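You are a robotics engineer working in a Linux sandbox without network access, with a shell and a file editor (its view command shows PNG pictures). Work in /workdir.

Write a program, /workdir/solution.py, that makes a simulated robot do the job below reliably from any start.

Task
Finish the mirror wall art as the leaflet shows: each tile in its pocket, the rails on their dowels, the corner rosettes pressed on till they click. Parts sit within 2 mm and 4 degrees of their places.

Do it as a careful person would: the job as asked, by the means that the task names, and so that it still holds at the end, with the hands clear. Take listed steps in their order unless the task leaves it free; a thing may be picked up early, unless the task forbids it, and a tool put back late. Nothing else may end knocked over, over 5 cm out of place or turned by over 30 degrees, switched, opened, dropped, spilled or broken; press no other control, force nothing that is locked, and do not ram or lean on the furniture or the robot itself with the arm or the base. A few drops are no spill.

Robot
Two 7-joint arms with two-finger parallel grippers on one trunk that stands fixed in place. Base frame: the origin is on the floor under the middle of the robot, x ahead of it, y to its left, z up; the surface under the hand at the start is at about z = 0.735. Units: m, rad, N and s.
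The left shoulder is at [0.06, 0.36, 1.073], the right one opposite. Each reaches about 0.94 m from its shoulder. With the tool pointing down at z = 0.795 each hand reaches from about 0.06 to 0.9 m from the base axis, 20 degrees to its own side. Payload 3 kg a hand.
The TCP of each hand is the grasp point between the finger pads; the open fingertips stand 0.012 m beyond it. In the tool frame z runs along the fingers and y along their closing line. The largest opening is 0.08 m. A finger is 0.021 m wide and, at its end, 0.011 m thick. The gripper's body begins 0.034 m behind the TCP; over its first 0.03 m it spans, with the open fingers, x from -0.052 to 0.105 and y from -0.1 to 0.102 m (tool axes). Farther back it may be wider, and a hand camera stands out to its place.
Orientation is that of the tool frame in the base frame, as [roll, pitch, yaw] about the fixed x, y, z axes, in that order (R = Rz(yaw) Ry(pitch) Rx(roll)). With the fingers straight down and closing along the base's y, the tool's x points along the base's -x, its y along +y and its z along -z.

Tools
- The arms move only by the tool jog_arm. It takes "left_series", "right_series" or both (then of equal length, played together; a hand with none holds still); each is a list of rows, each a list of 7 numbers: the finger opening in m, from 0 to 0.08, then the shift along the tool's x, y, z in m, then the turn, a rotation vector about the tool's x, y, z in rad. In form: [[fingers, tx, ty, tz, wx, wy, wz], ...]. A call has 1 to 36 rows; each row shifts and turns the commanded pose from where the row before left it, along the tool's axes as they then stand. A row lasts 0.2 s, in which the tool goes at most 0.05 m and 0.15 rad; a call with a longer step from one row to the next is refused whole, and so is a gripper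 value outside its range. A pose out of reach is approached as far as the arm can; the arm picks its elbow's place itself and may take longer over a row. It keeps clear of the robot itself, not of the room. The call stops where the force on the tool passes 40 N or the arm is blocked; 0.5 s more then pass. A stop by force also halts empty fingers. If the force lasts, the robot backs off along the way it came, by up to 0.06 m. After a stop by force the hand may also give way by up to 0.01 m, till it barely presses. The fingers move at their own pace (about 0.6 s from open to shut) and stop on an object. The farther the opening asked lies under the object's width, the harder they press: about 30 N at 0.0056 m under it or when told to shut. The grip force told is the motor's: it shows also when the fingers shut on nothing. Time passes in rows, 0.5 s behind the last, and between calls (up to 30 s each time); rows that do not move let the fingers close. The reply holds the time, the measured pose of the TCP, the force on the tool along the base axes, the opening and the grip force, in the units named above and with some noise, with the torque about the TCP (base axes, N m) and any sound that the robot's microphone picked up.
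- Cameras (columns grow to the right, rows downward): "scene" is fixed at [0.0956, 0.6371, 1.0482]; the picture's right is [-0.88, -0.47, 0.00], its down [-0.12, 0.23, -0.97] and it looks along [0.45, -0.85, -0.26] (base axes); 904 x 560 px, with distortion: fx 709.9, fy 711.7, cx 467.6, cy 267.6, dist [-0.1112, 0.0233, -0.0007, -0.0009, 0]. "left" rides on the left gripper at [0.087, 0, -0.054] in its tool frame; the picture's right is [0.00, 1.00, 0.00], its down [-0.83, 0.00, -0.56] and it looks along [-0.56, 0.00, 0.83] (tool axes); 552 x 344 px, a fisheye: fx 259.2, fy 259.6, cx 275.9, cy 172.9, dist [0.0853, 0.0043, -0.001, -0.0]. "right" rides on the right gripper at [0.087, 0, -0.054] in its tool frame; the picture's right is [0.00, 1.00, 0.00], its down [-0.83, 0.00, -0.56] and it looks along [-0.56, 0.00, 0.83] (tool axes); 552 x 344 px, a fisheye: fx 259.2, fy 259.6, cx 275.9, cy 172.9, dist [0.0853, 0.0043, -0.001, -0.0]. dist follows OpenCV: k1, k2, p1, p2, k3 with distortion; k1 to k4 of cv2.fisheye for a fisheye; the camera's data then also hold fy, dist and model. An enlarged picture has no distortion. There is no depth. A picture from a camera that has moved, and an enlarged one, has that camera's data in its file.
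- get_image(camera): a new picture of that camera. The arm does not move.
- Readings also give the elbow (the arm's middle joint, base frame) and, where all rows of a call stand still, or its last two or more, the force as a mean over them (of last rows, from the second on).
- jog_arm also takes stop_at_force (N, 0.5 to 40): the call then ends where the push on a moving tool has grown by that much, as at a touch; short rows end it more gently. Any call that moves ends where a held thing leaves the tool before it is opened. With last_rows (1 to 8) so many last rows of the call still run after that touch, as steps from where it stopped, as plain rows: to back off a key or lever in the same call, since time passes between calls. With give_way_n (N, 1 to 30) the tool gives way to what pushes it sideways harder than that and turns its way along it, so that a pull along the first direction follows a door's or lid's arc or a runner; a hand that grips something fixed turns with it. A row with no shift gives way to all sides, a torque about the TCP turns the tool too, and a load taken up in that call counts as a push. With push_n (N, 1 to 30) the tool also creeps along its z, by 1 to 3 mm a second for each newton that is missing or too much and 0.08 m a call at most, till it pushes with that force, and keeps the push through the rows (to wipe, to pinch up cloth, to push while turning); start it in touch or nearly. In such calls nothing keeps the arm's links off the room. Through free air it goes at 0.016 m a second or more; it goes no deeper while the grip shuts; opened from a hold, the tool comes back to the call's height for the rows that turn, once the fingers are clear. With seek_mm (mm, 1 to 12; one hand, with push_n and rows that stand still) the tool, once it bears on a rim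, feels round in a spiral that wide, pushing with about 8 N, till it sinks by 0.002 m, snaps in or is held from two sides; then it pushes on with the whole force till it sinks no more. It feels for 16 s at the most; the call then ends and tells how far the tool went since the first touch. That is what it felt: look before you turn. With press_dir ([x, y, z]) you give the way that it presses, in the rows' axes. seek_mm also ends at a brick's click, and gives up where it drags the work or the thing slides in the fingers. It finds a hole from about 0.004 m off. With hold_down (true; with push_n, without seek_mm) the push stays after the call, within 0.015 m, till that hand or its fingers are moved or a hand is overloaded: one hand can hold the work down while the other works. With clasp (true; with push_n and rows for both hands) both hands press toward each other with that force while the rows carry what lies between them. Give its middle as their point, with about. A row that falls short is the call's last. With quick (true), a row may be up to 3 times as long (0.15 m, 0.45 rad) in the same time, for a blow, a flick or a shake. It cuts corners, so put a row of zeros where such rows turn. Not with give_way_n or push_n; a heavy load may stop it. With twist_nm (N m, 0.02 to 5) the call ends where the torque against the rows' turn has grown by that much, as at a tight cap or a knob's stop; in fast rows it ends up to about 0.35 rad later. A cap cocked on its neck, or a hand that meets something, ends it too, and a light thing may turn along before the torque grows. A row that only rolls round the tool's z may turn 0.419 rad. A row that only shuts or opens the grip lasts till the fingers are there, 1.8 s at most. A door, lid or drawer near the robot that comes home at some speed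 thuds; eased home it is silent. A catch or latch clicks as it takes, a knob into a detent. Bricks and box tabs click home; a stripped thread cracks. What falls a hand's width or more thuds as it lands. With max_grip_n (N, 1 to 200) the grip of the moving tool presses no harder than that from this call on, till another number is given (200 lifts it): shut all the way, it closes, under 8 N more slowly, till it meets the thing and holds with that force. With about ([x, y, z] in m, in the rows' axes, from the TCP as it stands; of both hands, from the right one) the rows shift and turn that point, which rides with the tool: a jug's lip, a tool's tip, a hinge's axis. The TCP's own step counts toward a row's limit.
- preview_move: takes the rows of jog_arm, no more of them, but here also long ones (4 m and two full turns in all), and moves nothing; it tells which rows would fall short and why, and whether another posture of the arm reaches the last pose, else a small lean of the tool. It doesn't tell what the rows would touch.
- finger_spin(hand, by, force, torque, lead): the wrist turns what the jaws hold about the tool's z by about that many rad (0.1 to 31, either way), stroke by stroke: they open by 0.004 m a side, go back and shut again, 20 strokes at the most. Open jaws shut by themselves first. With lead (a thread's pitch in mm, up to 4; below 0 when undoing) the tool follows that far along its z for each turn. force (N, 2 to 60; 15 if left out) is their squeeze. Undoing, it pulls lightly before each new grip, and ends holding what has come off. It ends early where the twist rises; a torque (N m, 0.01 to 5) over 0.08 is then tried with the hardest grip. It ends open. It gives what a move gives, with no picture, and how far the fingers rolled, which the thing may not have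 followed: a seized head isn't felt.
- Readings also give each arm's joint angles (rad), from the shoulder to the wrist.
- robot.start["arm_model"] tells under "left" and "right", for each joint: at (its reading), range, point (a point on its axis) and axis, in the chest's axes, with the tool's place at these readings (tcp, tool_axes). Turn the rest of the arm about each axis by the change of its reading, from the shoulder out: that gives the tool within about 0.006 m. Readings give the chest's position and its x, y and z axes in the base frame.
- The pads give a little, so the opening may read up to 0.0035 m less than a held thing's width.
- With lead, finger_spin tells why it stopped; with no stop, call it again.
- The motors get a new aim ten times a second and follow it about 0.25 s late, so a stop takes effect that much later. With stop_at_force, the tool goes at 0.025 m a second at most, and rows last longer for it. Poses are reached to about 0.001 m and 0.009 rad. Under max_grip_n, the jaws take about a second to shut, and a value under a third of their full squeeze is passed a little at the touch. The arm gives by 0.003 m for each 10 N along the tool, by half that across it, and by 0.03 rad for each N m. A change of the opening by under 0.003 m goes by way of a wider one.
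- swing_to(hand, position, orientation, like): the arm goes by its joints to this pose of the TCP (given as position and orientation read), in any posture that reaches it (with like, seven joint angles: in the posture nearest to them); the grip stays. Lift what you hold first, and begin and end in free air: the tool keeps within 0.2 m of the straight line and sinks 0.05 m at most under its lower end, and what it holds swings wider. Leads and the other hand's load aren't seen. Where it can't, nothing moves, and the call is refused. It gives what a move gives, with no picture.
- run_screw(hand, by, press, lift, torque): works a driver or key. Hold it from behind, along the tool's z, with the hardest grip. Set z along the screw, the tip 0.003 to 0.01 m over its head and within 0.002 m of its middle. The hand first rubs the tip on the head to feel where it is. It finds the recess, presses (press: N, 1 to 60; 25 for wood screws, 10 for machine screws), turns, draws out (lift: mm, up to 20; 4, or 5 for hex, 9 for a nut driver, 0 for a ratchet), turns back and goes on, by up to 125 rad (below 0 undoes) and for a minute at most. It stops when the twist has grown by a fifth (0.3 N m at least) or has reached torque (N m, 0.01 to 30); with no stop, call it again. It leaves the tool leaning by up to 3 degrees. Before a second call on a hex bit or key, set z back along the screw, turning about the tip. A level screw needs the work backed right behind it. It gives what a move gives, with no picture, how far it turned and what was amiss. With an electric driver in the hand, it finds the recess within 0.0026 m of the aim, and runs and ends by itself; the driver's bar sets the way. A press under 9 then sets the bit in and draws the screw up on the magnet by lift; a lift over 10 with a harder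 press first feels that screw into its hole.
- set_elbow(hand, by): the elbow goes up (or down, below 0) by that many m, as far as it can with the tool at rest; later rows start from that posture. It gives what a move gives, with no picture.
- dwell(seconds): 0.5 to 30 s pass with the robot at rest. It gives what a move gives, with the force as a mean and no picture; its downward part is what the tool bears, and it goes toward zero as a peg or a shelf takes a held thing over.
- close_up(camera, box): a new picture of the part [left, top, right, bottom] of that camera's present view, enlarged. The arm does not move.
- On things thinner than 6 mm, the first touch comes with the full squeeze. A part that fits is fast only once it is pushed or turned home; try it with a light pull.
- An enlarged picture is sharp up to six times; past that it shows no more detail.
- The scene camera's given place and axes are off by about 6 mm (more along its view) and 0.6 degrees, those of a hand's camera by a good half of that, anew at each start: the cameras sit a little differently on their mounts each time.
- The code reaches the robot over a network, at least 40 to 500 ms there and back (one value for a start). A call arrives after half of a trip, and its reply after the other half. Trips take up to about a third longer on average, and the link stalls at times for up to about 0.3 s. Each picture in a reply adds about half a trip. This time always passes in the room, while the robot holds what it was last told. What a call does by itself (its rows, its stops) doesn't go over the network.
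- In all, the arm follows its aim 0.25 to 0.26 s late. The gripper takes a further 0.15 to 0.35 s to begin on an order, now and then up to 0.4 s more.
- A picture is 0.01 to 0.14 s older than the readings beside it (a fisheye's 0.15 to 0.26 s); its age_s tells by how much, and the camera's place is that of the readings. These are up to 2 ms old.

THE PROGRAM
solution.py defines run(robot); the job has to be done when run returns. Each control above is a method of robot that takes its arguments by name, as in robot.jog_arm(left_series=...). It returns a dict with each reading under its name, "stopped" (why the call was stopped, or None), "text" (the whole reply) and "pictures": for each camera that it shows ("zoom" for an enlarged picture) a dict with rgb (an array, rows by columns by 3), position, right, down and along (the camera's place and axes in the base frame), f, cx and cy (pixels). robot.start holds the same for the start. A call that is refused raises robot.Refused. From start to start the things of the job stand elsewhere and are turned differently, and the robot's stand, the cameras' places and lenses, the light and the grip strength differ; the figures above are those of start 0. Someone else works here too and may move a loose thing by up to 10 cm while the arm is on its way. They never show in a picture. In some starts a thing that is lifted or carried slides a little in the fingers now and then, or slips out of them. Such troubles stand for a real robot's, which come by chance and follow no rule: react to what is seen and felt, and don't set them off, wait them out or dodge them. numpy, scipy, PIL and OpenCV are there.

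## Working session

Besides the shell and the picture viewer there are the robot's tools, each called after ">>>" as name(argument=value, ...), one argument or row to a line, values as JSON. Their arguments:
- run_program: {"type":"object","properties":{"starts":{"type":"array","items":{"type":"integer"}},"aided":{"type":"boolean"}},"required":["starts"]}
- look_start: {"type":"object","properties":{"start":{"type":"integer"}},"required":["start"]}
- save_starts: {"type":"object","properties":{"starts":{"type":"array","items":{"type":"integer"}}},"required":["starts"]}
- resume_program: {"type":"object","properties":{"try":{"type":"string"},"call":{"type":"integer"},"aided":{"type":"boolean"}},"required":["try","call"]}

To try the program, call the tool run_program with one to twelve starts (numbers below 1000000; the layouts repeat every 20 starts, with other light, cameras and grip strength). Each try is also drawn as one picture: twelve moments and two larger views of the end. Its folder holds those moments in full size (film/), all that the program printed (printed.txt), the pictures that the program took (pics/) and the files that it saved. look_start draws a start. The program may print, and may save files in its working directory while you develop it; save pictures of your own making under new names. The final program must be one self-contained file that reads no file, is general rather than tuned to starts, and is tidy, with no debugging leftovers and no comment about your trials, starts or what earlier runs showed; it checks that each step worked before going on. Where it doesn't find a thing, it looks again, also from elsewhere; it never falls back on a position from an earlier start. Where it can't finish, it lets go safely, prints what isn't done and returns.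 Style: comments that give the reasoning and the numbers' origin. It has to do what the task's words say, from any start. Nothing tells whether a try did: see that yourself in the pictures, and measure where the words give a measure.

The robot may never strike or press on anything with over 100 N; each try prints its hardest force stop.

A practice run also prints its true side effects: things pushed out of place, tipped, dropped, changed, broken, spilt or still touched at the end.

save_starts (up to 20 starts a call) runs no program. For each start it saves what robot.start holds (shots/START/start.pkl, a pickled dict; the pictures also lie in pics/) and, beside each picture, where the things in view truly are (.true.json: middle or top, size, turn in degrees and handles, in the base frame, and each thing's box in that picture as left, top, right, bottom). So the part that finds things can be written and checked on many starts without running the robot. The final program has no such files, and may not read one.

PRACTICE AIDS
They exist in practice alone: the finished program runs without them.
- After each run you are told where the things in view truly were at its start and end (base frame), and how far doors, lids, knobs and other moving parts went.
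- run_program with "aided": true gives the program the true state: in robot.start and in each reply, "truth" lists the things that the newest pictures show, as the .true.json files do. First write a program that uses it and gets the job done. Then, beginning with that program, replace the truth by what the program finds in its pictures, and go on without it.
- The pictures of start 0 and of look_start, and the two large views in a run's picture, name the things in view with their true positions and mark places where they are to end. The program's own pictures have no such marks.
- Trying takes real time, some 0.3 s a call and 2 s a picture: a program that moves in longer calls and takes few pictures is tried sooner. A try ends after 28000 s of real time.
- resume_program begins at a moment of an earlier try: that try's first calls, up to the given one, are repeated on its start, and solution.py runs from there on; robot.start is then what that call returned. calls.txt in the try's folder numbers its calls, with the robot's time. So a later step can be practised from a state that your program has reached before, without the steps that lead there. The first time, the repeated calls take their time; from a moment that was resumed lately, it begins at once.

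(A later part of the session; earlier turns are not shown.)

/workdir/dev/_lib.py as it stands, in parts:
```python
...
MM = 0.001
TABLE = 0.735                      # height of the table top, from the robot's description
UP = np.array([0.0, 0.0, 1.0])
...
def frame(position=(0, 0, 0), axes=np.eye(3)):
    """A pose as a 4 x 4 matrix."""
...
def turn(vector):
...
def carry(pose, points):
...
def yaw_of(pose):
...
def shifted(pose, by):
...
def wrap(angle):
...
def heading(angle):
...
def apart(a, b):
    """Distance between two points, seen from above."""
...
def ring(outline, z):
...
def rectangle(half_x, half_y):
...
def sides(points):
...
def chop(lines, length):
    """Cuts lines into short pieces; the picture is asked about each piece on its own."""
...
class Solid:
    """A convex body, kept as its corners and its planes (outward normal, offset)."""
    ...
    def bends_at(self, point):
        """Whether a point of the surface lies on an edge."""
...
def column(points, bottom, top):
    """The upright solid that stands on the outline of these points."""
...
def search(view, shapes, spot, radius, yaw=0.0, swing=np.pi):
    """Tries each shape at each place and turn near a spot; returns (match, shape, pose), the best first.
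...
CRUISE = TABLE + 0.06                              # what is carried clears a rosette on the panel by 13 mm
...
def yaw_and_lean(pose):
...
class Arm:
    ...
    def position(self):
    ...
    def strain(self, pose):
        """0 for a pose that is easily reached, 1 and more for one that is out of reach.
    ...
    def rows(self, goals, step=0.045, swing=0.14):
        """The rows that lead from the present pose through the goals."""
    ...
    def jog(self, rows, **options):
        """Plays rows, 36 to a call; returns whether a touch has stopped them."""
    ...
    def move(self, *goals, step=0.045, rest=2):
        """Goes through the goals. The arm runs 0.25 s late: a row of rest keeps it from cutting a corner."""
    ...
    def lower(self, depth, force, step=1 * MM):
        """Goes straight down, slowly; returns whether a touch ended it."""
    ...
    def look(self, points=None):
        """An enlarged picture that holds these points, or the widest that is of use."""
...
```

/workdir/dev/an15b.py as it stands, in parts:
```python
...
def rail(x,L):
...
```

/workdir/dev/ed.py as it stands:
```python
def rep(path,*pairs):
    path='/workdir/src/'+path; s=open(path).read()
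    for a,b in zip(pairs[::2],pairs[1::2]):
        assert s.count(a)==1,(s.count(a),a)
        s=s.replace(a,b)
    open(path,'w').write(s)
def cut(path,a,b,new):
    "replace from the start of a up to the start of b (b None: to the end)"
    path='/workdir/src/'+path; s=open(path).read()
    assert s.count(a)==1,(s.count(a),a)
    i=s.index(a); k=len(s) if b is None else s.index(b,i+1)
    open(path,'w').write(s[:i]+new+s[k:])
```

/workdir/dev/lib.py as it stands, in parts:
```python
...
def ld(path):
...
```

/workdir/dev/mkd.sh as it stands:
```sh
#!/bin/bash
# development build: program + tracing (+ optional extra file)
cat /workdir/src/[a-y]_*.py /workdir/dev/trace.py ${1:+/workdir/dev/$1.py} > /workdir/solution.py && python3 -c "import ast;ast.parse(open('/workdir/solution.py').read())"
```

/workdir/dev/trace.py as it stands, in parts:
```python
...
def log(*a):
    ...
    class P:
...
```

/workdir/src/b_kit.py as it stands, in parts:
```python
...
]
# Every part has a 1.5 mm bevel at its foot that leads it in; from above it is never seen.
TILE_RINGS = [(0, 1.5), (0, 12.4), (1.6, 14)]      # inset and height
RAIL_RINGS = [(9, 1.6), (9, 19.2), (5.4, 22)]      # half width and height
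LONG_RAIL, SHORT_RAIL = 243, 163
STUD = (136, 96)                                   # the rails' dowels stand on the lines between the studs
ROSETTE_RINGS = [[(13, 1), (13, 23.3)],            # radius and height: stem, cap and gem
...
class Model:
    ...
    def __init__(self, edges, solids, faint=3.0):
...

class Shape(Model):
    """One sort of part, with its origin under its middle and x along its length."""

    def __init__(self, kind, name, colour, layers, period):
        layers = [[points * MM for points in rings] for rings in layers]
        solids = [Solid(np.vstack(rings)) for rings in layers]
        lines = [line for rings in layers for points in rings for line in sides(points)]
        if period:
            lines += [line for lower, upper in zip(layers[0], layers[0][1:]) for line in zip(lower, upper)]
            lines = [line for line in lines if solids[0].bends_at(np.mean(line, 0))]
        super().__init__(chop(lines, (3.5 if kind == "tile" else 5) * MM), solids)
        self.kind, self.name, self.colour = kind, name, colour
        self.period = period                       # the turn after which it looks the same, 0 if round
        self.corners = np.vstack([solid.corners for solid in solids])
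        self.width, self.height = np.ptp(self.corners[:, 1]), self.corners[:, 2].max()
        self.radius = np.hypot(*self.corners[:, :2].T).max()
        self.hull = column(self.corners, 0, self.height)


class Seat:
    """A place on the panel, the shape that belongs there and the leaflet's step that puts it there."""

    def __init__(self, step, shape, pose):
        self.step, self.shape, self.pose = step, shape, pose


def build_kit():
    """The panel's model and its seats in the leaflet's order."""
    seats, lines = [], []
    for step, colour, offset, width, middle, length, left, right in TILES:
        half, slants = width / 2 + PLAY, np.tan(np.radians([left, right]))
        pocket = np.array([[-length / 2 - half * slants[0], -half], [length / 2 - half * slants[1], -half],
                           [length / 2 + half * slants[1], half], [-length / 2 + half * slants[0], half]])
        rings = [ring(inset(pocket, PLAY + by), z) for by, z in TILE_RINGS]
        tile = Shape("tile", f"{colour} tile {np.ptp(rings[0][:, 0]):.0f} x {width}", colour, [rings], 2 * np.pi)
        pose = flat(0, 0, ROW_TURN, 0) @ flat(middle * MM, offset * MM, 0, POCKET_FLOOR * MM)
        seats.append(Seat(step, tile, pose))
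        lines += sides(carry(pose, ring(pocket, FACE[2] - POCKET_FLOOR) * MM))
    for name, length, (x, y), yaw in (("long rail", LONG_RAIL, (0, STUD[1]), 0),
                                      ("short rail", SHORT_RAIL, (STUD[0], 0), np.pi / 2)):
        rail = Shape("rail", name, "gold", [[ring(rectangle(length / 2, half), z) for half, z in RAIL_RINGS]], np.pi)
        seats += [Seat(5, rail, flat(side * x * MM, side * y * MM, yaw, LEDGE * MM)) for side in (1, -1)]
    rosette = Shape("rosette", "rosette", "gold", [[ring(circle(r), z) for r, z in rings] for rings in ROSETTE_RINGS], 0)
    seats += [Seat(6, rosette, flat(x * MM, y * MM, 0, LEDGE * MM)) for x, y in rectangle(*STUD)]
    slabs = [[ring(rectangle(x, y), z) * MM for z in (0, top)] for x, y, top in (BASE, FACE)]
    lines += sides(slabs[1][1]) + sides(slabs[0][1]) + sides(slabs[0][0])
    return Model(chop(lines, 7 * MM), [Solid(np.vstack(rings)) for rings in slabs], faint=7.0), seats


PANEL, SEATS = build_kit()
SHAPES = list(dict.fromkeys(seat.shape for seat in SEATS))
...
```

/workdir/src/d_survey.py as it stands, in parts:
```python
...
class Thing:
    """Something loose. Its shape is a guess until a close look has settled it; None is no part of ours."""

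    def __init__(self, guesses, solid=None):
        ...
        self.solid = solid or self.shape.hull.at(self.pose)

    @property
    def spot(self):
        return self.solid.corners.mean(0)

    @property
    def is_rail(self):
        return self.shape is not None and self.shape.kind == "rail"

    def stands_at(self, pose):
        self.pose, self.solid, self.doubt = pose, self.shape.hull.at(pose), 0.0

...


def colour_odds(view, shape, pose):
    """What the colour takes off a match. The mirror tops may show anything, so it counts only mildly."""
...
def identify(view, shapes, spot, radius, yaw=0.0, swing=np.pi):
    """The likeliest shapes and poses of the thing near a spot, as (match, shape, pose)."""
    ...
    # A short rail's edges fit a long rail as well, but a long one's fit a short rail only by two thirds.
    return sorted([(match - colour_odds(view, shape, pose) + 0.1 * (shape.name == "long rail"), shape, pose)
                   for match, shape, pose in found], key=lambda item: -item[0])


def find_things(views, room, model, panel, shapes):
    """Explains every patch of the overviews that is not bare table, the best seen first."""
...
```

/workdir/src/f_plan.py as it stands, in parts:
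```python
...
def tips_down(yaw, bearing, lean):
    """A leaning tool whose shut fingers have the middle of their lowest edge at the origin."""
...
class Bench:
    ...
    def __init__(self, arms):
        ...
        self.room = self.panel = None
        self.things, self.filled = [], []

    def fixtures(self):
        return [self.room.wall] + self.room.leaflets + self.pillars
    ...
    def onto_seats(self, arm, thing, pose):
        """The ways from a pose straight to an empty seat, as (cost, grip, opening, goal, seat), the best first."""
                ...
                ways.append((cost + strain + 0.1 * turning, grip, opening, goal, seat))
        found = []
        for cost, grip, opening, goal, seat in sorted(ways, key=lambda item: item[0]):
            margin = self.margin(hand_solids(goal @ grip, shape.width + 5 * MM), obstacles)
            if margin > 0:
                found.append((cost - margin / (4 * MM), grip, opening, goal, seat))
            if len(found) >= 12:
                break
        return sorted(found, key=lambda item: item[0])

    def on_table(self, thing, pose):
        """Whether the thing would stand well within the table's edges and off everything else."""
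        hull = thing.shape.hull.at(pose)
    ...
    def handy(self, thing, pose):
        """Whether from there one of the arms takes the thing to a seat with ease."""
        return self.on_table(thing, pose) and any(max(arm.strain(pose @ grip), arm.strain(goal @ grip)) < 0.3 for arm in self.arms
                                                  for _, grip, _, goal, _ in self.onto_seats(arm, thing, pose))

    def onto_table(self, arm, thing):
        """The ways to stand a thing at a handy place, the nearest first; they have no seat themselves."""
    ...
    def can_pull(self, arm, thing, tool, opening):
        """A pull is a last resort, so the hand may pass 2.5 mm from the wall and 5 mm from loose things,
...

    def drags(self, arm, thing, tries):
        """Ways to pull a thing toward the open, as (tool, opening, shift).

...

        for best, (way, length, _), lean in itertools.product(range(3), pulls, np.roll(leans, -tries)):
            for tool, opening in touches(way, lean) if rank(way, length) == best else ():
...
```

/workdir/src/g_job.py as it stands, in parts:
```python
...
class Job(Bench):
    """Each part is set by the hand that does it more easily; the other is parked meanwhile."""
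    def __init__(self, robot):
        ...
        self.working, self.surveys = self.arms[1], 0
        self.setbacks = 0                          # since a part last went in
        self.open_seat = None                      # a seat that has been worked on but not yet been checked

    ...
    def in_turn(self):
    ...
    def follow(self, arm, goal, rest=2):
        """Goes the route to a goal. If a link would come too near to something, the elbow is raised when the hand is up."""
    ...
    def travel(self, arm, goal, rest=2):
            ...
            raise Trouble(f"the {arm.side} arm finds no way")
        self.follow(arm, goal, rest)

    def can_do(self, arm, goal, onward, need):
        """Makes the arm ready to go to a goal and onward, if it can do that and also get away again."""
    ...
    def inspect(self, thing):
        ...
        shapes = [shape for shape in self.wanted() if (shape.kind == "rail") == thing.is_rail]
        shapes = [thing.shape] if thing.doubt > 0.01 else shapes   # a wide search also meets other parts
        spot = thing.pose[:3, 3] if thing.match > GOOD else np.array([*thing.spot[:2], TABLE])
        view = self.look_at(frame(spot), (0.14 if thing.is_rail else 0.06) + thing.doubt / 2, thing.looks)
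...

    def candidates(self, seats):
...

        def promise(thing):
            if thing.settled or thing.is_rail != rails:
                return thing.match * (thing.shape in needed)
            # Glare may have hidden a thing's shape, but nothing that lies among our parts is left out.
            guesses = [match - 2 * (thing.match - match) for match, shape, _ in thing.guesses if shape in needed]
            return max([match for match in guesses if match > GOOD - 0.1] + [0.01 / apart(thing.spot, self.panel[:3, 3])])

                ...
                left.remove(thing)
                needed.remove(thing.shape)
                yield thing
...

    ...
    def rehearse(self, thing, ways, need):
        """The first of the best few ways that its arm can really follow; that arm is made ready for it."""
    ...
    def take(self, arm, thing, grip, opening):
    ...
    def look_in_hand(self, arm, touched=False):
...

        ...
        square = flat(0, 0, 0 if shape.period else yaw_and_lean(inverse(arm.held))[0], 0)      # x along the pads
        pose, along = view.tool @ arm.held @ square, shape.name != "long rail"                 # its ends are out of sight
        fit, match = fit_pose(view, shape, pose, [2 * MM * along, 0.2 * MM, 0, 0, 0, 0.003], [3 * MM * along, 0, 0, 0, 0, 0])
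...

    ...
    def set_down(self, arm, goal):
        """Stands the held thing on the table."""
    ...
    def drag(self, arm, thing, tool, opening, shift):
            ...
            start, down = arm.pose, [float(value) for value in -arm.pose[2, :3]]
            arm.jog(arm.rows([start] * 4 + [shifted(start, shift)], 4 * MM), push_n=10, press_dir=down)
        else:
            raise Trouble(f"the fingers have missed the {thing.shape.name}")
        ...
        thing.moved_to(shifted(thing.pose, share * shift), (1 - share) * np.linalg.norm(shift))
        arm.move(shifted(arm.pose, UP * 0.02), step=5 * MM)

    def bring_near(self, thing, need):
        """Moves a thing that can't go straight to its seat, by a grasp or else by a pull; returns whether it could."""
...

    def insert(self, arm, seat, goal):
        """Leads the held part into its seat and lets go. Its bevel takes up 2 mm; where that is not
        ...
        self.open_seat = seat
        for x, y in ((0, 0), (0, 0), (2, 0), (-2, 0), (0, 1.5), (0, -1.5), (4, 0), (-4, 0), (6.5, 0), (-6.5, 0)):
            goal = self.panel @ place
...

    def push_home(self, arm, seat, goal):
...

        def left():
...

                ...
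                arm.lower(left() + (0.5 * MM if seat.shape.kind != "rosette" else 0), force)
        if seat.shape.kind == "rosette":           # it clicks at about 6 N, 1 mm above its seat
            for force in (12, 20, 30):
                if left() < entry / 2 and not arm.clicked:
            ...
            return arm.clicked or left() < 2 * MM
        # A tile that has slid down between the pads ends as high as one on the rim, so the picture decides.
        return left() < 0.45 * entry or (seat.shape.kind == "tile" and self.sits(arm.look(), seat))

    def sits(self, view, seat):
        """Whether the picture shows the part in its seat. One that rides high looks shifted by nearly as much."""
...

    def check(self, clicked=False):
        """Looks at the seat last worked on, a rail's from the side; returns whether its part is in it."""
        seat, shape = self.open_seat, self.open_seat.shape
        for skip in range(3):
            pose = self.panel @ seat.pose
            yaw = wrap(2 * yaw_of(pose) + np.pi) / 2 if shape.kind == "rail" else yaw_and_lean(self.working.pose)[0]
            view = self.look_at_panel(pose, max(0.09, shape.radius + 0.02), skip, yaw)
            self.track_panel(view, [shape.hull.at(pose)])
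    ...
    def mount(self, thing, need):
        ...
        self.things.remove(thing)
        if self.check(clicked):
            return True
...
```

View /workdir/dev/o.png

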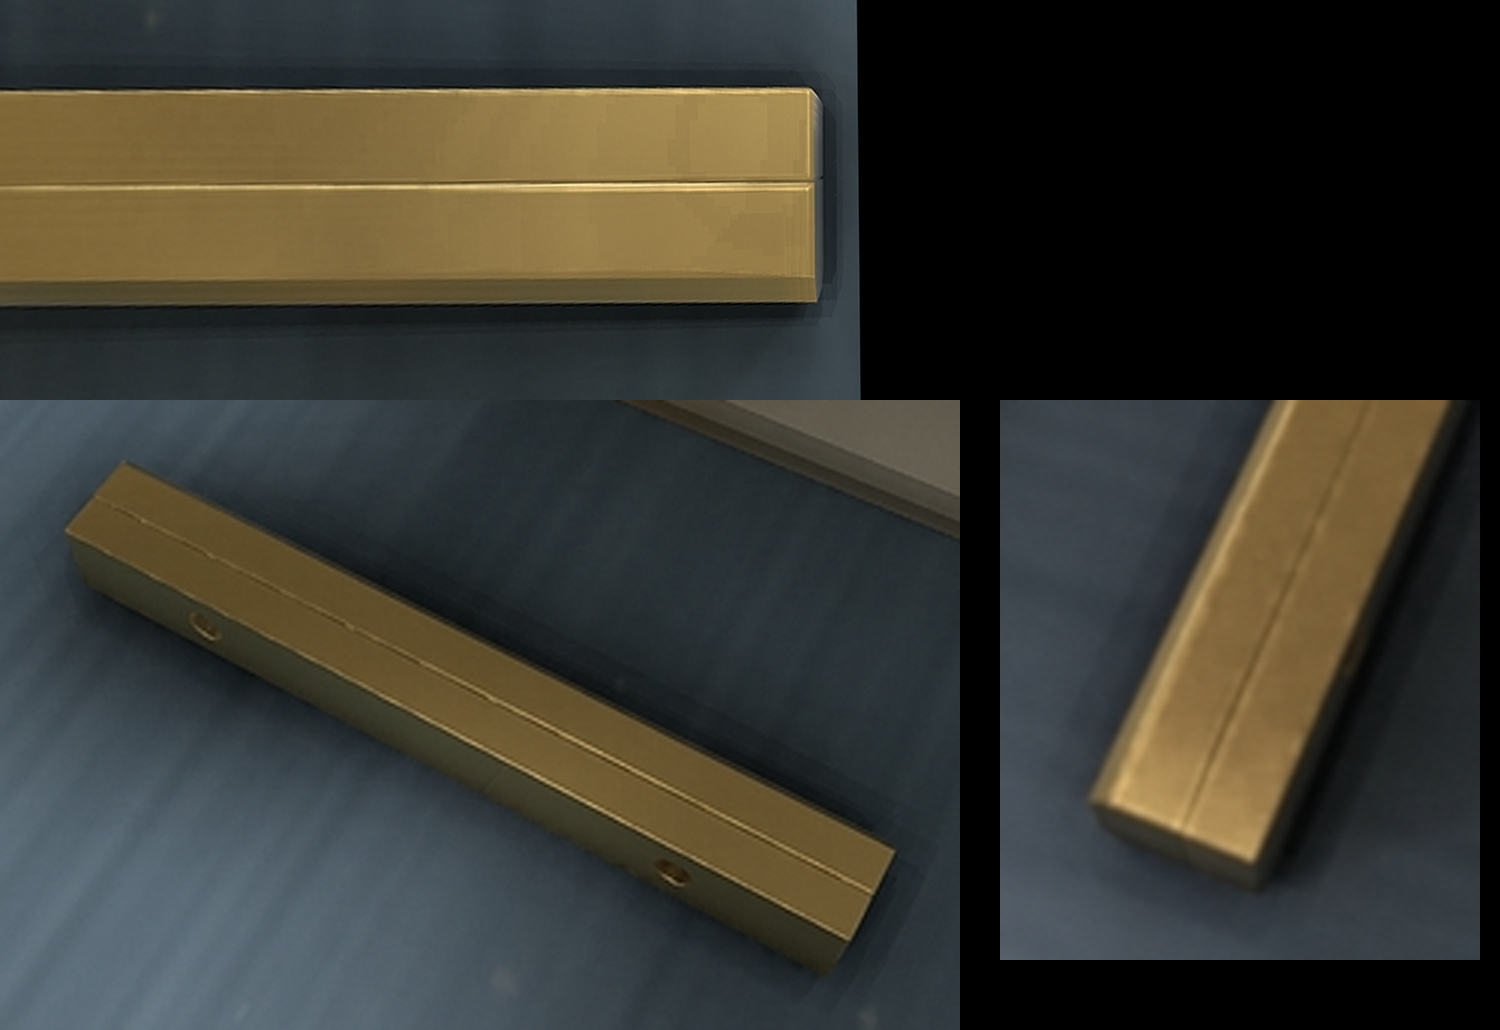

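```bash
cd /workdir; cp -r src src_ctx7; cd dev; cat > _e.py <<'E'
from ed import *
rep('b_kit.py',
'''    def __init__(self, kind, name, colour, layers, period):
        layers = [[points * MM for points in rings] for rings in layers]
''','''    def __init__(self, kind, name, colour, layers, period, seams=()):
        layers = [[points * MM for points in rings] for rings in layers]
''',
'''        super().__init__(chop(lines, (3.5 if kind == "tile" else 5) * MM), solids)
''','''        lines += [line for points in seams for line in sides(points * MM)]
        super().__init__(chop(lines, (3.5 if kind == "tile" else 5) * MM), solids)
''',
'''        self.hull = column(self.corners, 0, self.height)
''','''        self.hull = column(self.corners, 0, self.height)
        self.upright, self.fallen = self, []       # a part that has fallen over counts as a shape of its own

    def may_lie(self, how, rotation, layers, period, seams=()):
        """Adds the shape that the part has when it lies on the table, turned over by a rotation vector."""
        corners = np.vstack(sum(layers, [])) @ turn(rotation).T
        pose = frame(-(corners.min(0) + np.ptp(corners, axis=0) * (0.5, 0.5, 0)), turn(rotation))
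        shape = Shape(self.kind, f"{self.name} {how}", self.colour, [[carry(pose, points) for points in rings] for rings in layers],
                      period, [carry(pose, points) for points in seams])
        shape.upright, shape.fall = self, frame(pose[:3, 3] * MM, pose[:3, :3])
        self.fallen.append(shape)
''',
'''        seats += [Seat(5, rail,''','''        bare, seam = [ring(rectangle(length / 2, half), z) for half, z in [(9, 0)] + RAIL_RINGS[1:]], ring(rectangle(length / 2, 9), 9.5)
        for how, quarters in (("on its side", 1), ("on its other side", -1), ("upside down", 2)):
            rail.may_lie(how, (quarters * np.pi / 2, 0, 0), [bare], 2 * np.pi, [seam])
        seats += [Seat(5, rail,''')
rep('d_survey.py','0.1 * (shape.name == "long rail")','0.1 * (shape.upright.name == "long rail")')
E
python3 _e.py; cat > p3.py <<'E'
from lib import *
import re,multiprocessing as mp
R=[s for s in SHAPES if s.kind=='rail']
jobs=[]
for d in sorted(glob.glob('../runs/03[45]_*')):
    for l in open(d+'/log.txt'):
        m=re.search(r'inspect v(\d+) <(\w+ rail|None) ([\d.]+) .*?> (True|False) \[([-\d., ]+)\]',l)
        if m and (m[2]!='None' or 'start64' in d): jobs.append((d,int(m[1]),m[2],eval(m[5])))
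def f(j):
    d,n,name,p=j; v,z=ld(f'{d}/v{n}.pkl'); spot=np.array([p[0]*MM,p[1]*MM,TABLE])
    up=identify(v,R,spot,0.028,np.radians(p[3]),0.12)
    if not up: return None
    s=up[0][1]; fa=identify(v,s.fallen,spot,0.028,np.radians(p[3]),0.12)
    return d[-11:],n,s.name,round(up[0][0],2),{x.name[len(s.name)+1:]:round(m,2) for m,x,_ in fa},round(up[0][0]-fa[0][0],2)
if __name__=='__main__':
    with mp.Pool(6) as P: out=[o for o in P.map(f,jobs) if o]
    out.sort(key=lambda o:o[-1]); print(len(out))
    for o in out[:40]: print(*o)
    print(np.percentile([o[3] for o in out],[5,10,25,50]))
E
export OMP_NUM_THREADS=1 OPENBLAS_NUM_THREADS=1; nproc; time python3 p3.py 2>&1 | sed 's/np.float64//g' | tail -45
```

```text
1
131
035_start69 82 short rail 0.48 {'on its other side': np.float32(0.87), 'on its side': np.float32(0.7), 'upside down': np.float32(0.63)} -0.39
035_start64 89 short rail 0.51 {'on its side': np.float32(0.88), 'upside down': np.float32(0.77), 'on its other side': np.float32(0.66)} -0.37
035_start64 101 short rail 0.5 {'on its side': np.float32(0.86), 'on its other side': np.float32(0.68), 'upside down': np.float32(0.54)} -0.37
035_start64 100 short rail 0.52 {'on its side': np.float32(0.87), 'upside down': np.float32(0.77), 'on its other side': np.float32(0.67)} -0.36
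035_start64 126 short rail 0.52 {'on its side': np.float32(0.87), 'upside down': np.float32(0.8), 'on its other side': np.float32(0.69)} -0.35
035_start64 153 short rail 0.52 {'on its side': np.float32(0.87), 'upside down': np.float32(0.78), 'on its other side': np.float32(0.69)} -0.35
035_start64 117 short rail 0.53 {'on its side': np.float32(0.87), 'upside down': np.float32(0.8), 'on its other side': np.float32(0.69)} -0.34
035_start64 135 short rail 0.53 {'on its side': np.float32(0.88), 'upside down': np.float32(0.8), 'on its other side': np.float32(0.7)} -0.34
035_start64 90 short rail 0.53 {'on its side': np.float32(0.86), 'upside down': np.float32(0.71), 'on its other side': np.float32(0.7)} -0.33
035_start64 144 short rail 0.54 {'on its side': np.float32(0.86), 'upside down': np.float32(0.79), 'on its other side': np.float32(0.69)} -0.33
035_start64 163 short rail 0.54 {'on its side': np.float32(0.87), 'upside down': np.float32(0.8), 'on its other side': np.float32(0.69)} -0.33
035_start64 181 short rail 0.53 {'on its side': np.float32(0.86), 'upside down': np.float32(0.78), 'on its other side': np.float32(0.69)} -0.33
035_start69 129 short rail 0.57 {'on its other side': np.float32(0.9), 'upside down': np.float32(0.9), 'on its side': np.float32(0.59)} -0.33
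035_start69 138 short rail 0.58 {'on its other side': np.float32(0.91), 'upside down': np.float32(0.91), 'on its side': np.float32(0.64)} -0.33
035_start64 172 short rail 0.56 {'on its side': np.float32(0.88), 'upside down': np.float32(0.81), 'on its other side': np.float32(0.69)} -0.32
035_start69 83 short rail 0.58 {'on its other side': np.float32(0.9), 'on its side': np.float32(0.72), 'upside down': np.float32(0.65)} -0.32
035_start69 84 short rail 0.59 {'upside down': np.float32(0.92), 'on its other side': np.float32(0.91), 'on its side': np.float32(0.59)} -0.32
035_start69 93 short rail 0.57 {'upside down': np.float32(0.87), 'on its other side': np.float32(0.87), 'on its side': np.float32(0.59)} -0.31
035_start69 102 short rail 0.57 {'on its other side': np.float32(0.88), 'upside down': np.float32(0.87), 'on its side': np.float32(0.58)} -0.31
035_start69 111 short rail 0.57 {'on its other side': np.float32(0.89), 'upside down': np.float32(0.88), 'on its side': np.float32(0.58)} -0.31
035_start69 120 short rail 0.58 {'upside down': np.float32(0.89), 'on its other side': np.float32(0.88), 'on its side': np.float32(0.59)} -0.31
035_start64 154 short rail 0.57 {'on its side': np.float32(0.85), 'on its other side': np.float32(0.74), 'upside down': np.float32(0.68)} -0.28
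034_start54 68 long rail 0.84 {'upside down': np.float32(0.91), 'on its other side': np.float32(0.7), 'on its side': np.float32(0.52)} -0.08
034_start48 65 long rail 1.0 {'upside down': np.float32(1.06), 'on its side': np.float32(0.67), 'on its other side': np.float32(0.66)} -0.06
035_start64 68 long rail 0.87 {'on its other side': np.float32(0.93), 'upside down': np.float32(0.82), 'on its side': np.float32(0.77)} -0.06
035_start79 61 long rail 1.0 {'upside down': np.float32(1.06), 'on its side': np.float32(0.66), 'on its other side': np.float32(0.63)} -0.06
035_start79 75 short rail 0.92 {'upside down': np.float32(0.97), 'on its side': np.float32(0.64), 'on its other side': np.float32(0.58)} -0.05
035_start64 106 short rail 0.86 {'upside down': np.float32(0.9), 'on its side': np.float32(0.45), 'on its other side': np.float32(0.41)} -0.04
035_start70 76 long rail 1.02 {'upside down': np.float32(1.05), 'on its side': np.float32(0.71), 'on its other side': np.float32(0.67)} -0.04
035_start75 61 long rail 1.02 {'upside down': np.float32(1.06), 'on its side': np.float32(0.76), 'on its other side': np.float32(0.68)} -0.04
035_start75 70 long rail 1.02 {'upside down': np.float32(1.06), 'on its side': np.float32(0.78), 'on its other side': np.float32(0.69)} -0.04
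034_start42 58 long rail 1.03 {'upside down': np.float32(1.06), 'on its side': np.float32(0.71), 'on its other side': np.float32(0.67)} -0.03
034_start42 62 long rail 1.03 {'upside down': np.float32(1.06), 'on its side': np.float32(0.72), 'on its other side': np.float32(0.68)} -0.03
034_start42 68 short rail 0.93 {'upside down': np.float32(0.96), 'on its side': np.float32(0.66), 'on its other side': np.float32(0.49)} -0.03
035_start60 61 long rail 1.03 {'upside down': np.float32(1.06), 'on its side': np.float32(0.73), 'on its other side': np.float32(0.67)} -0.03
035_start63 65 long rail 1.04 {'upside down': np.float32(1.06), 'on its side': np.float32(0.73), 'on its other side': np.float32(0.7)} -0.03
035_start63 71 short rail 0.85 {'upside down': np.float32(0.88), 'on its other side': np.float32(0.58), 'on its side': np.float32(0.56)} -0.03
035_start77 76 short rail 0.9 {'upside down': np.float32(0.93), 'on its other side': np.float32(0.63), 'on its side': np.float32(0.6)} -0.03
034_start42 83 short rail 0.94 {'upside down': np.float32(0.96), 'on its side': np.float32(0.66), 'on its other side': np.float32(0.61)} -0.02
034_start48 69 long rail 0.98 {'upside down': np.float32(1.01), 'on its side': np.float32(0.65), 'on its other side': np.float32(0.64)} -0.02
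[0.52999997 0.56999999 0.815      0.88      ]
real	1m6.825s
user	1m57.182s
sys	0m12.137s
```

```bash
cd /workdir/dev; cat > _e.py <<'E'
from ed import *
# --- kit
cut('b_kit.py','class Shape(Model):','class Seat:','''class Shape(Model):
    """One sort of part, with its origin under its middle and x along its length.

    It is made of layers, each the hull of some rings of points. Seams are lines on it that are no bends.
    """

    def __init__(self, kind, name, colour, layers, period, seams=()):
        layers = [[points * MM for points in rings] for rings in layers]
        solids = [Solid(np.vstack(rings)) for rings in layers]
        lines = [line for rings in layers for points in rings for line in sides(points)]
        if kind != "rosette":
            lines += [line for lower, upper in zip(layers[0], layers[0][1:]) for line in zip(lower, upper)]
            lines = [line for line in lines if solids[0].bends_at(np.mean(line, 0))]
        super().__init__(chop(lines + [line * MM for line in seams], (3.5 if kind == "tile" else 5) * MM), solids)
        self.kind, self.name, self.colour = kind, name, colour
        self.period = period                       # the turn after which it looks the same, 0 if round
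        self.corners = np.vstack([solid.corners for solid in solids])
        self.width, self.height = np.ptp(self.corners[:, 1]), self.corners[:, 2].max()
        self.radius = np.hypot(*self.corners[:, :2].T).max()
        self.hull = column(self.corners, 0, self.height)
        # A part that has fallen over counts as a shape of its own; fall is the upright part's pose in it.
        self.upright, self.fall, self.fallen = self, np.eye(4), []

    def may_lie(self, how, rotation, layers, seams):
        """Adds the shape that the part has when it lies turned over by a rotation vector."""
        corners = np.vstack(sum(layers, [])) @ turn(rotation).T
        fall = frame(-corners.min(0) - np.ptp(corners, axis=0) * (0.5, 0.5, 0), turn(rotation))
        layers = [[carry(fall, points) for points in rings] for rings in layers]
        shape = Shape(self.kind, f"{self.name} {how}", self.colour, layers, 2 * np.pi, carry(fall, seams))
        shape.upright, shape.fall = self, frame(fall[:3, 3] * MM, fall[:3, :3])
        self.fallen.append(shape)


''')
cut('b_kit.py','        bare, seam =','        seats += [Seat(5, rail,','''        rings = [ring(rectangle(length / 2, half), z) for half, z in [(9, 0)] + RAIL_RINGS[1:]]
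        for how, quarters in (("on its side", 1), ("on its other side", -1), ("upside down", 2)):
            rail.may_lie(how, (quarters * np.pi / 2, 0, 0), [rings], sides(ring(rectangle(length / 2, 9), RAIL_SEAM)))
''')
rep('b_kit.py','''# Every part has a 1.5 mm bevel at its foot that leads it in; from above it is never seen.
''','''# Every part has a 1.5 mm bevel that leads it in, round its foot or its holes; from above it is never seen.
''','LONG_RAIL, SHORT_RAIL = 243, 163\n','LONG_RAIL, SHORT_RAIL, RAIL_SEAM = 243, 163, 9.5   # the lengths, and the height of a line round the sides\n')
# --- survey
cut('d_survey.py','    found = []\n    for _, group in itertools.groupby','def find_things','''    found = []
    for _, group in itertools.groupby(shapes, lambda shape: (shape.kind, shape.upright is shape)):
        for match, shape, pose in search(view, list(group), spot, radius, yaw, swing):
            # A short rail's edges fit a long rail as well, but a long one's fit a short rail only by two thirds.
            # So, too, the farther a part is turned over, the plainer it looks and the more things it fits.
            odds = 0.1 * (shape.upright.name == "long rail") - 0.1 * (1 - shape.fall[2, 2])
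            found.append((match + odds - colour_odds(view, shape, pose), shape, pose))
    return sorted(found, key=lambda item: -item[0])


''')
rep('d_survey.py','''    def stands_at(self, pose):''','''    @property
    def sort(self):
        """The shape that it has when it stands upright."""
        return self.shape and self.shape.upright

    def stands_at(self, pose):''')
# --- plan
rep('f_plan.py',
'''        self.things, self.filled = [], []
''','''        self.things, self.filled = [], []
        self.setbacks = 0                          # since a part last went in
''',
'''        """Whether from there one of the arms takes the thing to a seat with ease."""
        return self.on_table(thing, pose) and any(max(arm.strain(pose @ grip), arm.strain(goal @ grip)) < 0.3 for arm in self.arms
                                                  for _, grip, _, goal, _ in self.onto_seats(arm, thing, pose))
''','''        """Whether from there one of the arms takes the thing to a seat, or rolls it upright, with ease."""
        return self.on_table(thing, pose) and any(
            any(max(arm.strain(pose @ grip), arm.strain(goal @ grip)) < 0.3
                for _, grip, _, goal, _ in self.onto_seats(arm, thing, pose)) or
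            any(arm.strain(tool) < 0.3 for tool, _, _ in self.rolls(arm, thing, pose)) for arm in self.arms)
''',
'''    def drags(self, arm, thing, tries):''','''    def rolls(self, arm, thing, pose=None):
        """Ways to turn a fallen rail over by a quarter, its foot ahead, as (tool, opening, shift).

        The back edge of the shut fingertips presses on it 5 mm behind the edge that it is to tip over, which
        is too near for it to slide. The tips then draw ahead and sink, till it has passed its balance.
        """
        shape, pose = thing.shape, thing.pose if pose is None else pose
        sides_ahead = [side for side in (1, -1) if thing.is_rail and side * shape.fall[1, 2] + shape.fall[2, 2] < -0.5]
        for lean, side, half_turn in itertools.product((0.08, 0.25, 0.45), sides_ahead, (0, np.pi)):
            way, pivot = yaw_of(pose) + side * np.pi / 2, (side * shape.corners[shape.corners[:, 2] < MM, 1]).max()
            spot, shift = carry(pose, (0, side * (pivot - 5 * MM), shape.height)), 26 * MM * heading(way)
            tool = shifted(tips_down(way + half_turn, way, lean), spot)
            sunk = shifted(tool, shift - UP * (shape.height - 3 * MM))
            if self.on_table(thing, shifted(pose, shift)) and all(self.can_pull(arm, thing, at, 0.0) for at in (tool, sunk)):
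                yield tool, 0.0, shift

    def drags(self, arm, thing):''',
'np.roll(leans, -tries)','np.roll(leans, -self.setbacks)')
# --- job
rep('g_job.py',
'''        self.setbacks = 0                          # since a part last went in
''','''        self.worked_at = []                        # only near these places can a part have fallen over
''',
'''        self.follow(arm, goal, rest)

    def can_do''','''        self.worked_at += [goal[:3, 3]] * int(goal[2, 3] < CRUISE + 0.01)
        self.follow(arm, goal, rest)

    def can_do''',
'''        shapes = [thing.shape] if thing.doubt > 0.01 else shapes   # a wide search also meets other parts
''','''        shapes = [thing.sort] if thing.doubt > 0.01 else shapes    # a wide search also meets other parts
        if any(apart(place, thing.spot) < 0.15 for place in self.worked_at):
            shapes += [fallen for shape in shapes for fallen in shape.fallen]
''',
'return thing.match * (thing.shape in needed)','return thing.match * (thing.sort in needed)',
'thing.guesses if shape in needed]','thing.guesses if shape.upright in needed]',
'needed.remove(thing.shape)','needed.remove(thing.sort)',
'''            arm.jog(arm.rows([start] * 4 + [shifted(start, shift)], 4 * MM), push_n=10, press_dir=down)
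''','''            arm.jog(arm.rows([start] * 4 + [shifted(start, shift)], np.linalg.norm(shift) / 25), push_n=10, press_dir=down)
''',
'''        arm.move(shifted(arm.pose, UP * 0.02), step=5 * MM)
''','''        arm.move(shifted(arm.pose, UP * (tool[2, 3] + 0.02 - arm.position[2])), step=5 * MM)
''',
'along = view.tool @ arm.held @ square, shape.name != "long rail"                 # its ends are out of sight',
'along = view.tool @ arm.held @ square, shape.kind != "rail"                      # its ends are hardly in sight',
'((0, 0), (0, 0), (2, 0), (-2, 0),','((0, 0), (0, 0), (0, 0), (2, 0), (-2, 0),',
'''        if seat.shape.kind == "rosette":           # it clicks at about 6 N, 1 mm above its seat
''','''        if seat.shape.kind == "tile" and 1.8 * MM < left() < 0.7 * entry:         # it is past the rim, but rubs
            arm.lower(left() + 2 * MM, 12)
        if seat.shape.kind == "rosette":           # it clicks at about 6 N, 1 mm above its seat
''',
'''        # A tile that has slid down between the pads ends as high as one on the rim, so the picture decides.
        return left() < 0.45 * entry or (seat.shape.kind == "tile" and self.sits(arm.look(), seat))
''','''        return left() < 0.45 * entry
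''',
'''    def check(self, clicked=False):
        """Looks at the seat last worked on, a rail's from the side; returns whether its part is in it."""
''','''    def check(self, felt=False, clicked=False):
        """Looks at the seat last worked on; returns whether its part is in it.

        Unless a tile was felt to go in, the look is from its long side, where riding high shows best.
        """
''',
'''            yaw = wrap(2 * yaw_of(pose) + np.pi) / 2 if shape.kind == "rail" else yaw_and_lean(self.working.pose)[0]
''','''            across = shape.kind == "rail" or (shape.kind == "tile" and not felt)
            yaw = wrap(2 * yaw_of(pose) + np.pi) / 2 if across else yaw_and_lean(self.working.pose)[0]
''',
'if self.check(clicked):','if self.check(True, clicked):')
cut('g_job.py','    def bring_near(self','    def insert(self','''    def pull(self, thing, ways, need):
        for arm in self.in_turn():
            for tool, opening, shift in itertools.islice(ways(arm, thing), 40):
                if self.can_do(arm, tool, [shifted(tool, shift)], need):
                    self.drag(arm, thing, tool, opening, shift)
                    return True
        return False

    def ferry(self, thing, need):
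        for arm in self.in_turn():
            way = self.rehearse(thing, zip(itertools.repeat(arm), self.onto_table(arm, thing)), need)
            if way:
                self.take(arm, thing, *way[1:3])
                self.set_down(arm, way[3])
                return True
        return False

    def bring_near(self, thing, need):
        """Rolls, carries or drags a thing that can't go straight to its seat; returns whether it could."""
        return self.pull(thing, self.rolls, need) or self.ferry(thing, need) or self.pull(thing, self.drags, need)

''')
E
python3 _e.py; cat xtruth.py; cat > xroll.py <<'E'
# dev: topple rails first, then let the program recover
SEATS[:]=[s for s in SEATS if s.step==5]
_drag=Job.drag
def _truth(arm,thing):
    r=arm.robot.get_image(camera='scene'); c=[t for t in r.get('truth',[]) if thing.shape.kind in t['name']]
    if not c: return None
    t=min(c,key=lambda t:apart(t['centre'],thing.spot)); return t['centre'],t['yaw'],t['tilt']
def drag(self,arm,thing,tool,opening,shift):
    log('lean',np.linalg.norm(yaw_and_lean(tool)[1]),_truth(arm,thing)); _drag(self,arm,thing,tool,opening,shift); log('  dragged',arm.position,_truth(arm,thing))
Job.drag=drag
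_mount=Job.mount; _DONE=[0]; _PLAN=[1,2,1,2]
def _over(self,arm,thing,pose=None):
    shape,pose=thing.shape,thing.pose
    sides=(1,-1) if shape.upright is shape else [s for s in (1,-1) if s*shape.fall[1,2]>0.5]
    for side,half in itertools.product(sides,(0,np.pi)):
        way=yaw_of(pose)+side*np.pi/2
        spot,shift=carry(pose,(0,side*3*MM,shape.height)),26*MM*heading(way)
        tool=shifted(tips_down(way+half,way,0.08),spot); sunk=shifted(tool,shift-UP*(shape.height-3*MM))
        if self.on_table(thing,shifted(pose,shift)) and all(self.can_pull(arm,thing,at,0.0) for at in (tool,sunk)): yield tool,0.0,shift
def mount(self,thing,need):
    k=len(self.filled)
    if k<4 and _PLAN[k] and self.pull(thing,functools.partial(_over,self),need):
        _PLAN[k]-=1; log('TOPPLED'); return True
    if thing.shape.upright is not thing.shape and k<4: _PLAN[k]=0
    return _mount(self,thing,need)
Job.mount=mount
E
cd ..; dev/mkd.sh xroll
```

```text
_drag=Job.drag
def drag(self,arm,thing,tool,opening,shift):
    def truth():
        r=arm.robot.get_image(camera='scene'); c=[t for t in r.get('truth',[]) if thing.shape.kind in t['name']]
        if not c: return None
        t=min(c,key=lambda t:apart(t['centre'],thing.spot)); return t['centre'],t['yaw'],t['tilt']
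    log('lean',np.linalg.norm(yaw_and_lean(tool)[1]),self.margin(hand_solids(tool,opening),self.obstacles(thing))*1e3,truth()); _drag(self,arm,thing,tool,opening,shift); log('  dragged',truth())
Job.drag=drag
```

>>> run_program(
  starts=[0,9],
  aided=true,
)

```text
start 0: the program ran to its end; ended at 751 s after 338 calls; force stops 5, the hardest at 40 N; side effects: none; picture: runs/036_start0/film.png
truly, at the start (base frame, m): painted art panel middle [0.496, -0.216, 0.745], turned 87.0 degrees; gold mirror tile middle [0.769, 0.035, 0.742], turned 25.0 degrees; black mirror tile middle [0.544, 0.107, 0.742], turned 154.0 degrees; silver mirror tile middle [0.538, 0.032, 0.742], turned -12.0 degrees; silver mirror tile middle [0.641, 0.139, 0.742], turned 71.0 degrees; gold mirror tile middle [0.364, 0.021, 0.742], turned -7.0 degrees; silver mirror tile middle [0.429, 0.11, 0.742], turned 172.0 degrees; black mirror tile middle [0.606, -0.013, 0.742], turned -86.0 degrees; black mirror tile middle [0.345, -0.056, 0.742], turned 98.0 degrees; silver mirror tile middle [0.461, 0.212, 0.742], turned 128.0 degrees; gold mirror tile middle [0.445, 0.019, 0.742], turned 39.0 degrees; long frame rail middle [0.479, -0.412, 0.746], turned -178.0 degrees; long frame rail middle [0.506, -0.463, 0.746], turned 0.0 degrees; short frame rail middle [0.489, -0.528, 0.746], turned 5.0 degrees; short frame rail middle [0.444, -0.598, 0.746], turned -163.0 degrees; corner rosette middle [0.68, -0.032, 0.754], turned -91.0 degrees
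truly, at the end (base frame, m): painted art panel middle [0.496, -0.216, 0.745], turned 87.0 degrees; gold mirror tile middle [0.769, 0.035, 0.742], turned 25.0 degrees; black mirror tile middle [0.544, 0.107, 0.742], turned 154.0 degrees; silver mirror tile middle [0.538, 0.032, 0.742], turned -12.0 degrees; silver mirror tile middle [0.641, 0.139, 0.742], turned 71.0 degrees; gold mirror tile middle [0.364, 0.021, 0.742], turned -7.0 degrees; silver mirror tile middle [0.429, 0.11, 0.742], turned 172.0 degrees; black mirror tile middle [0.606, -0.013, 0.742], turned -86.0 degrees; black mirror tile middle [0.345, -0.056, 0.742], turned 98.0 degrees; silver mirror tile middle [0.461, 0.212, 0.742], turned 128.0 degrees; gold mirror tile middle [0.445, 0.019, 0.742], turned 39.0 degrees; long frame rail middle [0.4, -0.211, 0.755], turned -93.0 degrees; long frame rail middle [0.508, -0.454, 0.744], turned 2.0 degrees; short frame rail middle [0.581, -0.512, 0.744], turned 8.0 degrees; short frame rail middle [0.435, -0.569, 0.746], turned -163.0 degrees; corner rosette middle [0.68, -0.032, 0.754], turned -91.0 degrees
Looking again: the right arm stopped in row 27 (right hand): the force on the tool passed its limit at 40 N (the readings are from after the stop); the commanded pose is now the measured one.
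Looking again: the right arm stopped in row 25 (right hand): the force on the tool passed its limit at 40 N (the readings are from after the stop); the commanded pose is now the measured one.
Looking again: the right arm stopped in row 25 (right hand): the force on the tool passed its limit at 40 N (the readings are from after the stop); the commanded pose is now the measured one.
Looking again: the fingers have missed the long rail on its other side.
Looking again: the right arm stopped in row 26 (right hand): the force on the tool passed its limit at 40 N (the readings are from after the stop); the commanded pose is now the measured one.
Looking again: the right arm stopped in row 25 (right hand): the force on the tool passed its limit at 40 N (the readings are from after the stop); the commanded pose is now the measured one.
Not done: long rail, short rail, short rail

start 9: the program ran to its end; ended at 912 s after 469 calls; force stops 8, the hardest at 40 N; side effects: none; picture: runs/036_start9/film.png
truly, at the start (base frame, m): painted art panel middle [0.436, -0.238, 0.745], turned -90.0 degrees; gold mirror tile middle [0.494, 0.201, 0.742], turned -105.0 degrees; black mirror tile middle [0.5, 0.004, 0.742], turned 122.0 degrees; silver mirror tile middle [0.535, 0.131, 0.742], turned 180.0 degrees; silver mirror tile middle [0.328, 0.162, 0.742], turned -111.0 degrees; gold mirror tile middle [0.358, 0.052, 0.742], turned 98.0 degrees; silver mirror tile middle [0.433, 0.165, 0.742], turned -53.0 degrees; black mirror tile middle [0.59, 0.053, 0.742], turned 40.0 degrees; black mirror tile middle [0.558, 0.22, 0.742], turned 107.0 degrees; silver mirror tile middle [0.427, -0.029, 0.742], turned -157.0 degrees; gold mirror tile middle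 [0.611, -0.051, 0.742], turned 176.0 degrees; long frame rail middle [0.415, -0.421, 0.746], turned -3.0 degrees; long frame rail middle [0.421, -0.484, 0.746], turned 6.0 degrees; short frame rail middle [0.431, -0.612, 0.746], turned 177.0 degrees; short frame rail middle [0.444, -0.549, 0.746], turned 10.0 degrees; corner rosette middle [0.596, -0.128, 0.754], turned -16.0 degrees
truly, at the end (base frame, m): painted art panel middle [0.436, -0.238, 0.745], turned -90.0 degrees; gold mirror tile middle [0.494, 0.201, 0.742], turned -105.0 degrees; black mirror tile middle [0.5, 0.004, 0.742], turned 122.0 degrees; silver mirror tile middle [0.535, 0.131, 0.742], turned 180.0 degrees; silver mirror tile middle [0.328, 0.162, 0.742], turned -111.0 degrees; gold mirror tile middle [0.358, 0.052, 0.742], turned 98.0 degrees; silver mirror tile middle [0.433, 0.165, 0.742], turned -53.0 degrees; black mirror tile middle [0.59, 0.053, 0.742], turned 40.0 degrees; black mirror tile middle [0.558, 0.22, 0.742], turned 107.0 degrees; silver mirror tile middle [0.427, -0.029, 0.742], turned -157.0 degrees; gold mirror tile middle [0.611, -0.051, 0.742], turned 176.0 degrees; long frame rail middle [0.532, -0.238, 0.755], turned 90.0 degrees; long frame rail middle [0.34, -0.239, 0.755], turned 90.0 degrees; short frame rail middle [0.436, -0.102, 0.755], turned -180.0 degrees; short frame rail middle [0.436, -0.374, 0.755], turned 0.0 degrees; corner rosette middle [0.596, -0.128, 0.754], turned -16.0 degrees
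Looking again: the right arm stopped in row 28 (right hand): the force on the tool passed its limit at 40 N (the readings are from after the stop); the commanded pose is now the measured one.
Looking again: the right arm stopped in row 27 (right hand): the force on the tool passed its limit at 40 N (the readings are from after the stop); the commanded pose is now the measured one.
Looking again: the right arm stopped in row 25 (right hand): the force on the tool passed its limit at 40 N (the readings are from after the stop); the commanded pose is now the measured one.
Looking again: the short rail has slipped out of the hand.
Looking again: the right arm stopped in row 26 (right hand): the force on the tool passed its limit at 40 N (the readings are from after the stop); the commanded pose is now the measured one.
Looking again: the right arm stopped in row 26 (right hand): the force on the tool passed its limit at 40 N (the readings are from after the stop); the commanded pose is now the measured one.
Looking again: the right arm stopped in row 27 (right hand): the force on the tool passed its limit at 40 N (the readings are from after the stop); the commanded pose is now the measured one.
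Looking again: the right arm stopped in row 25 (right hand): the force on the tool passed its limit at 40 N (the readings are from after the stop); the commanded pose is now the measured one.
Looking again: the right arm stopped in row 25 (right hand): the force on the tool passed its limit at 40 N (the readings are from after the stop); the commanded pose is now the measured one.
The wall art is finished.
```

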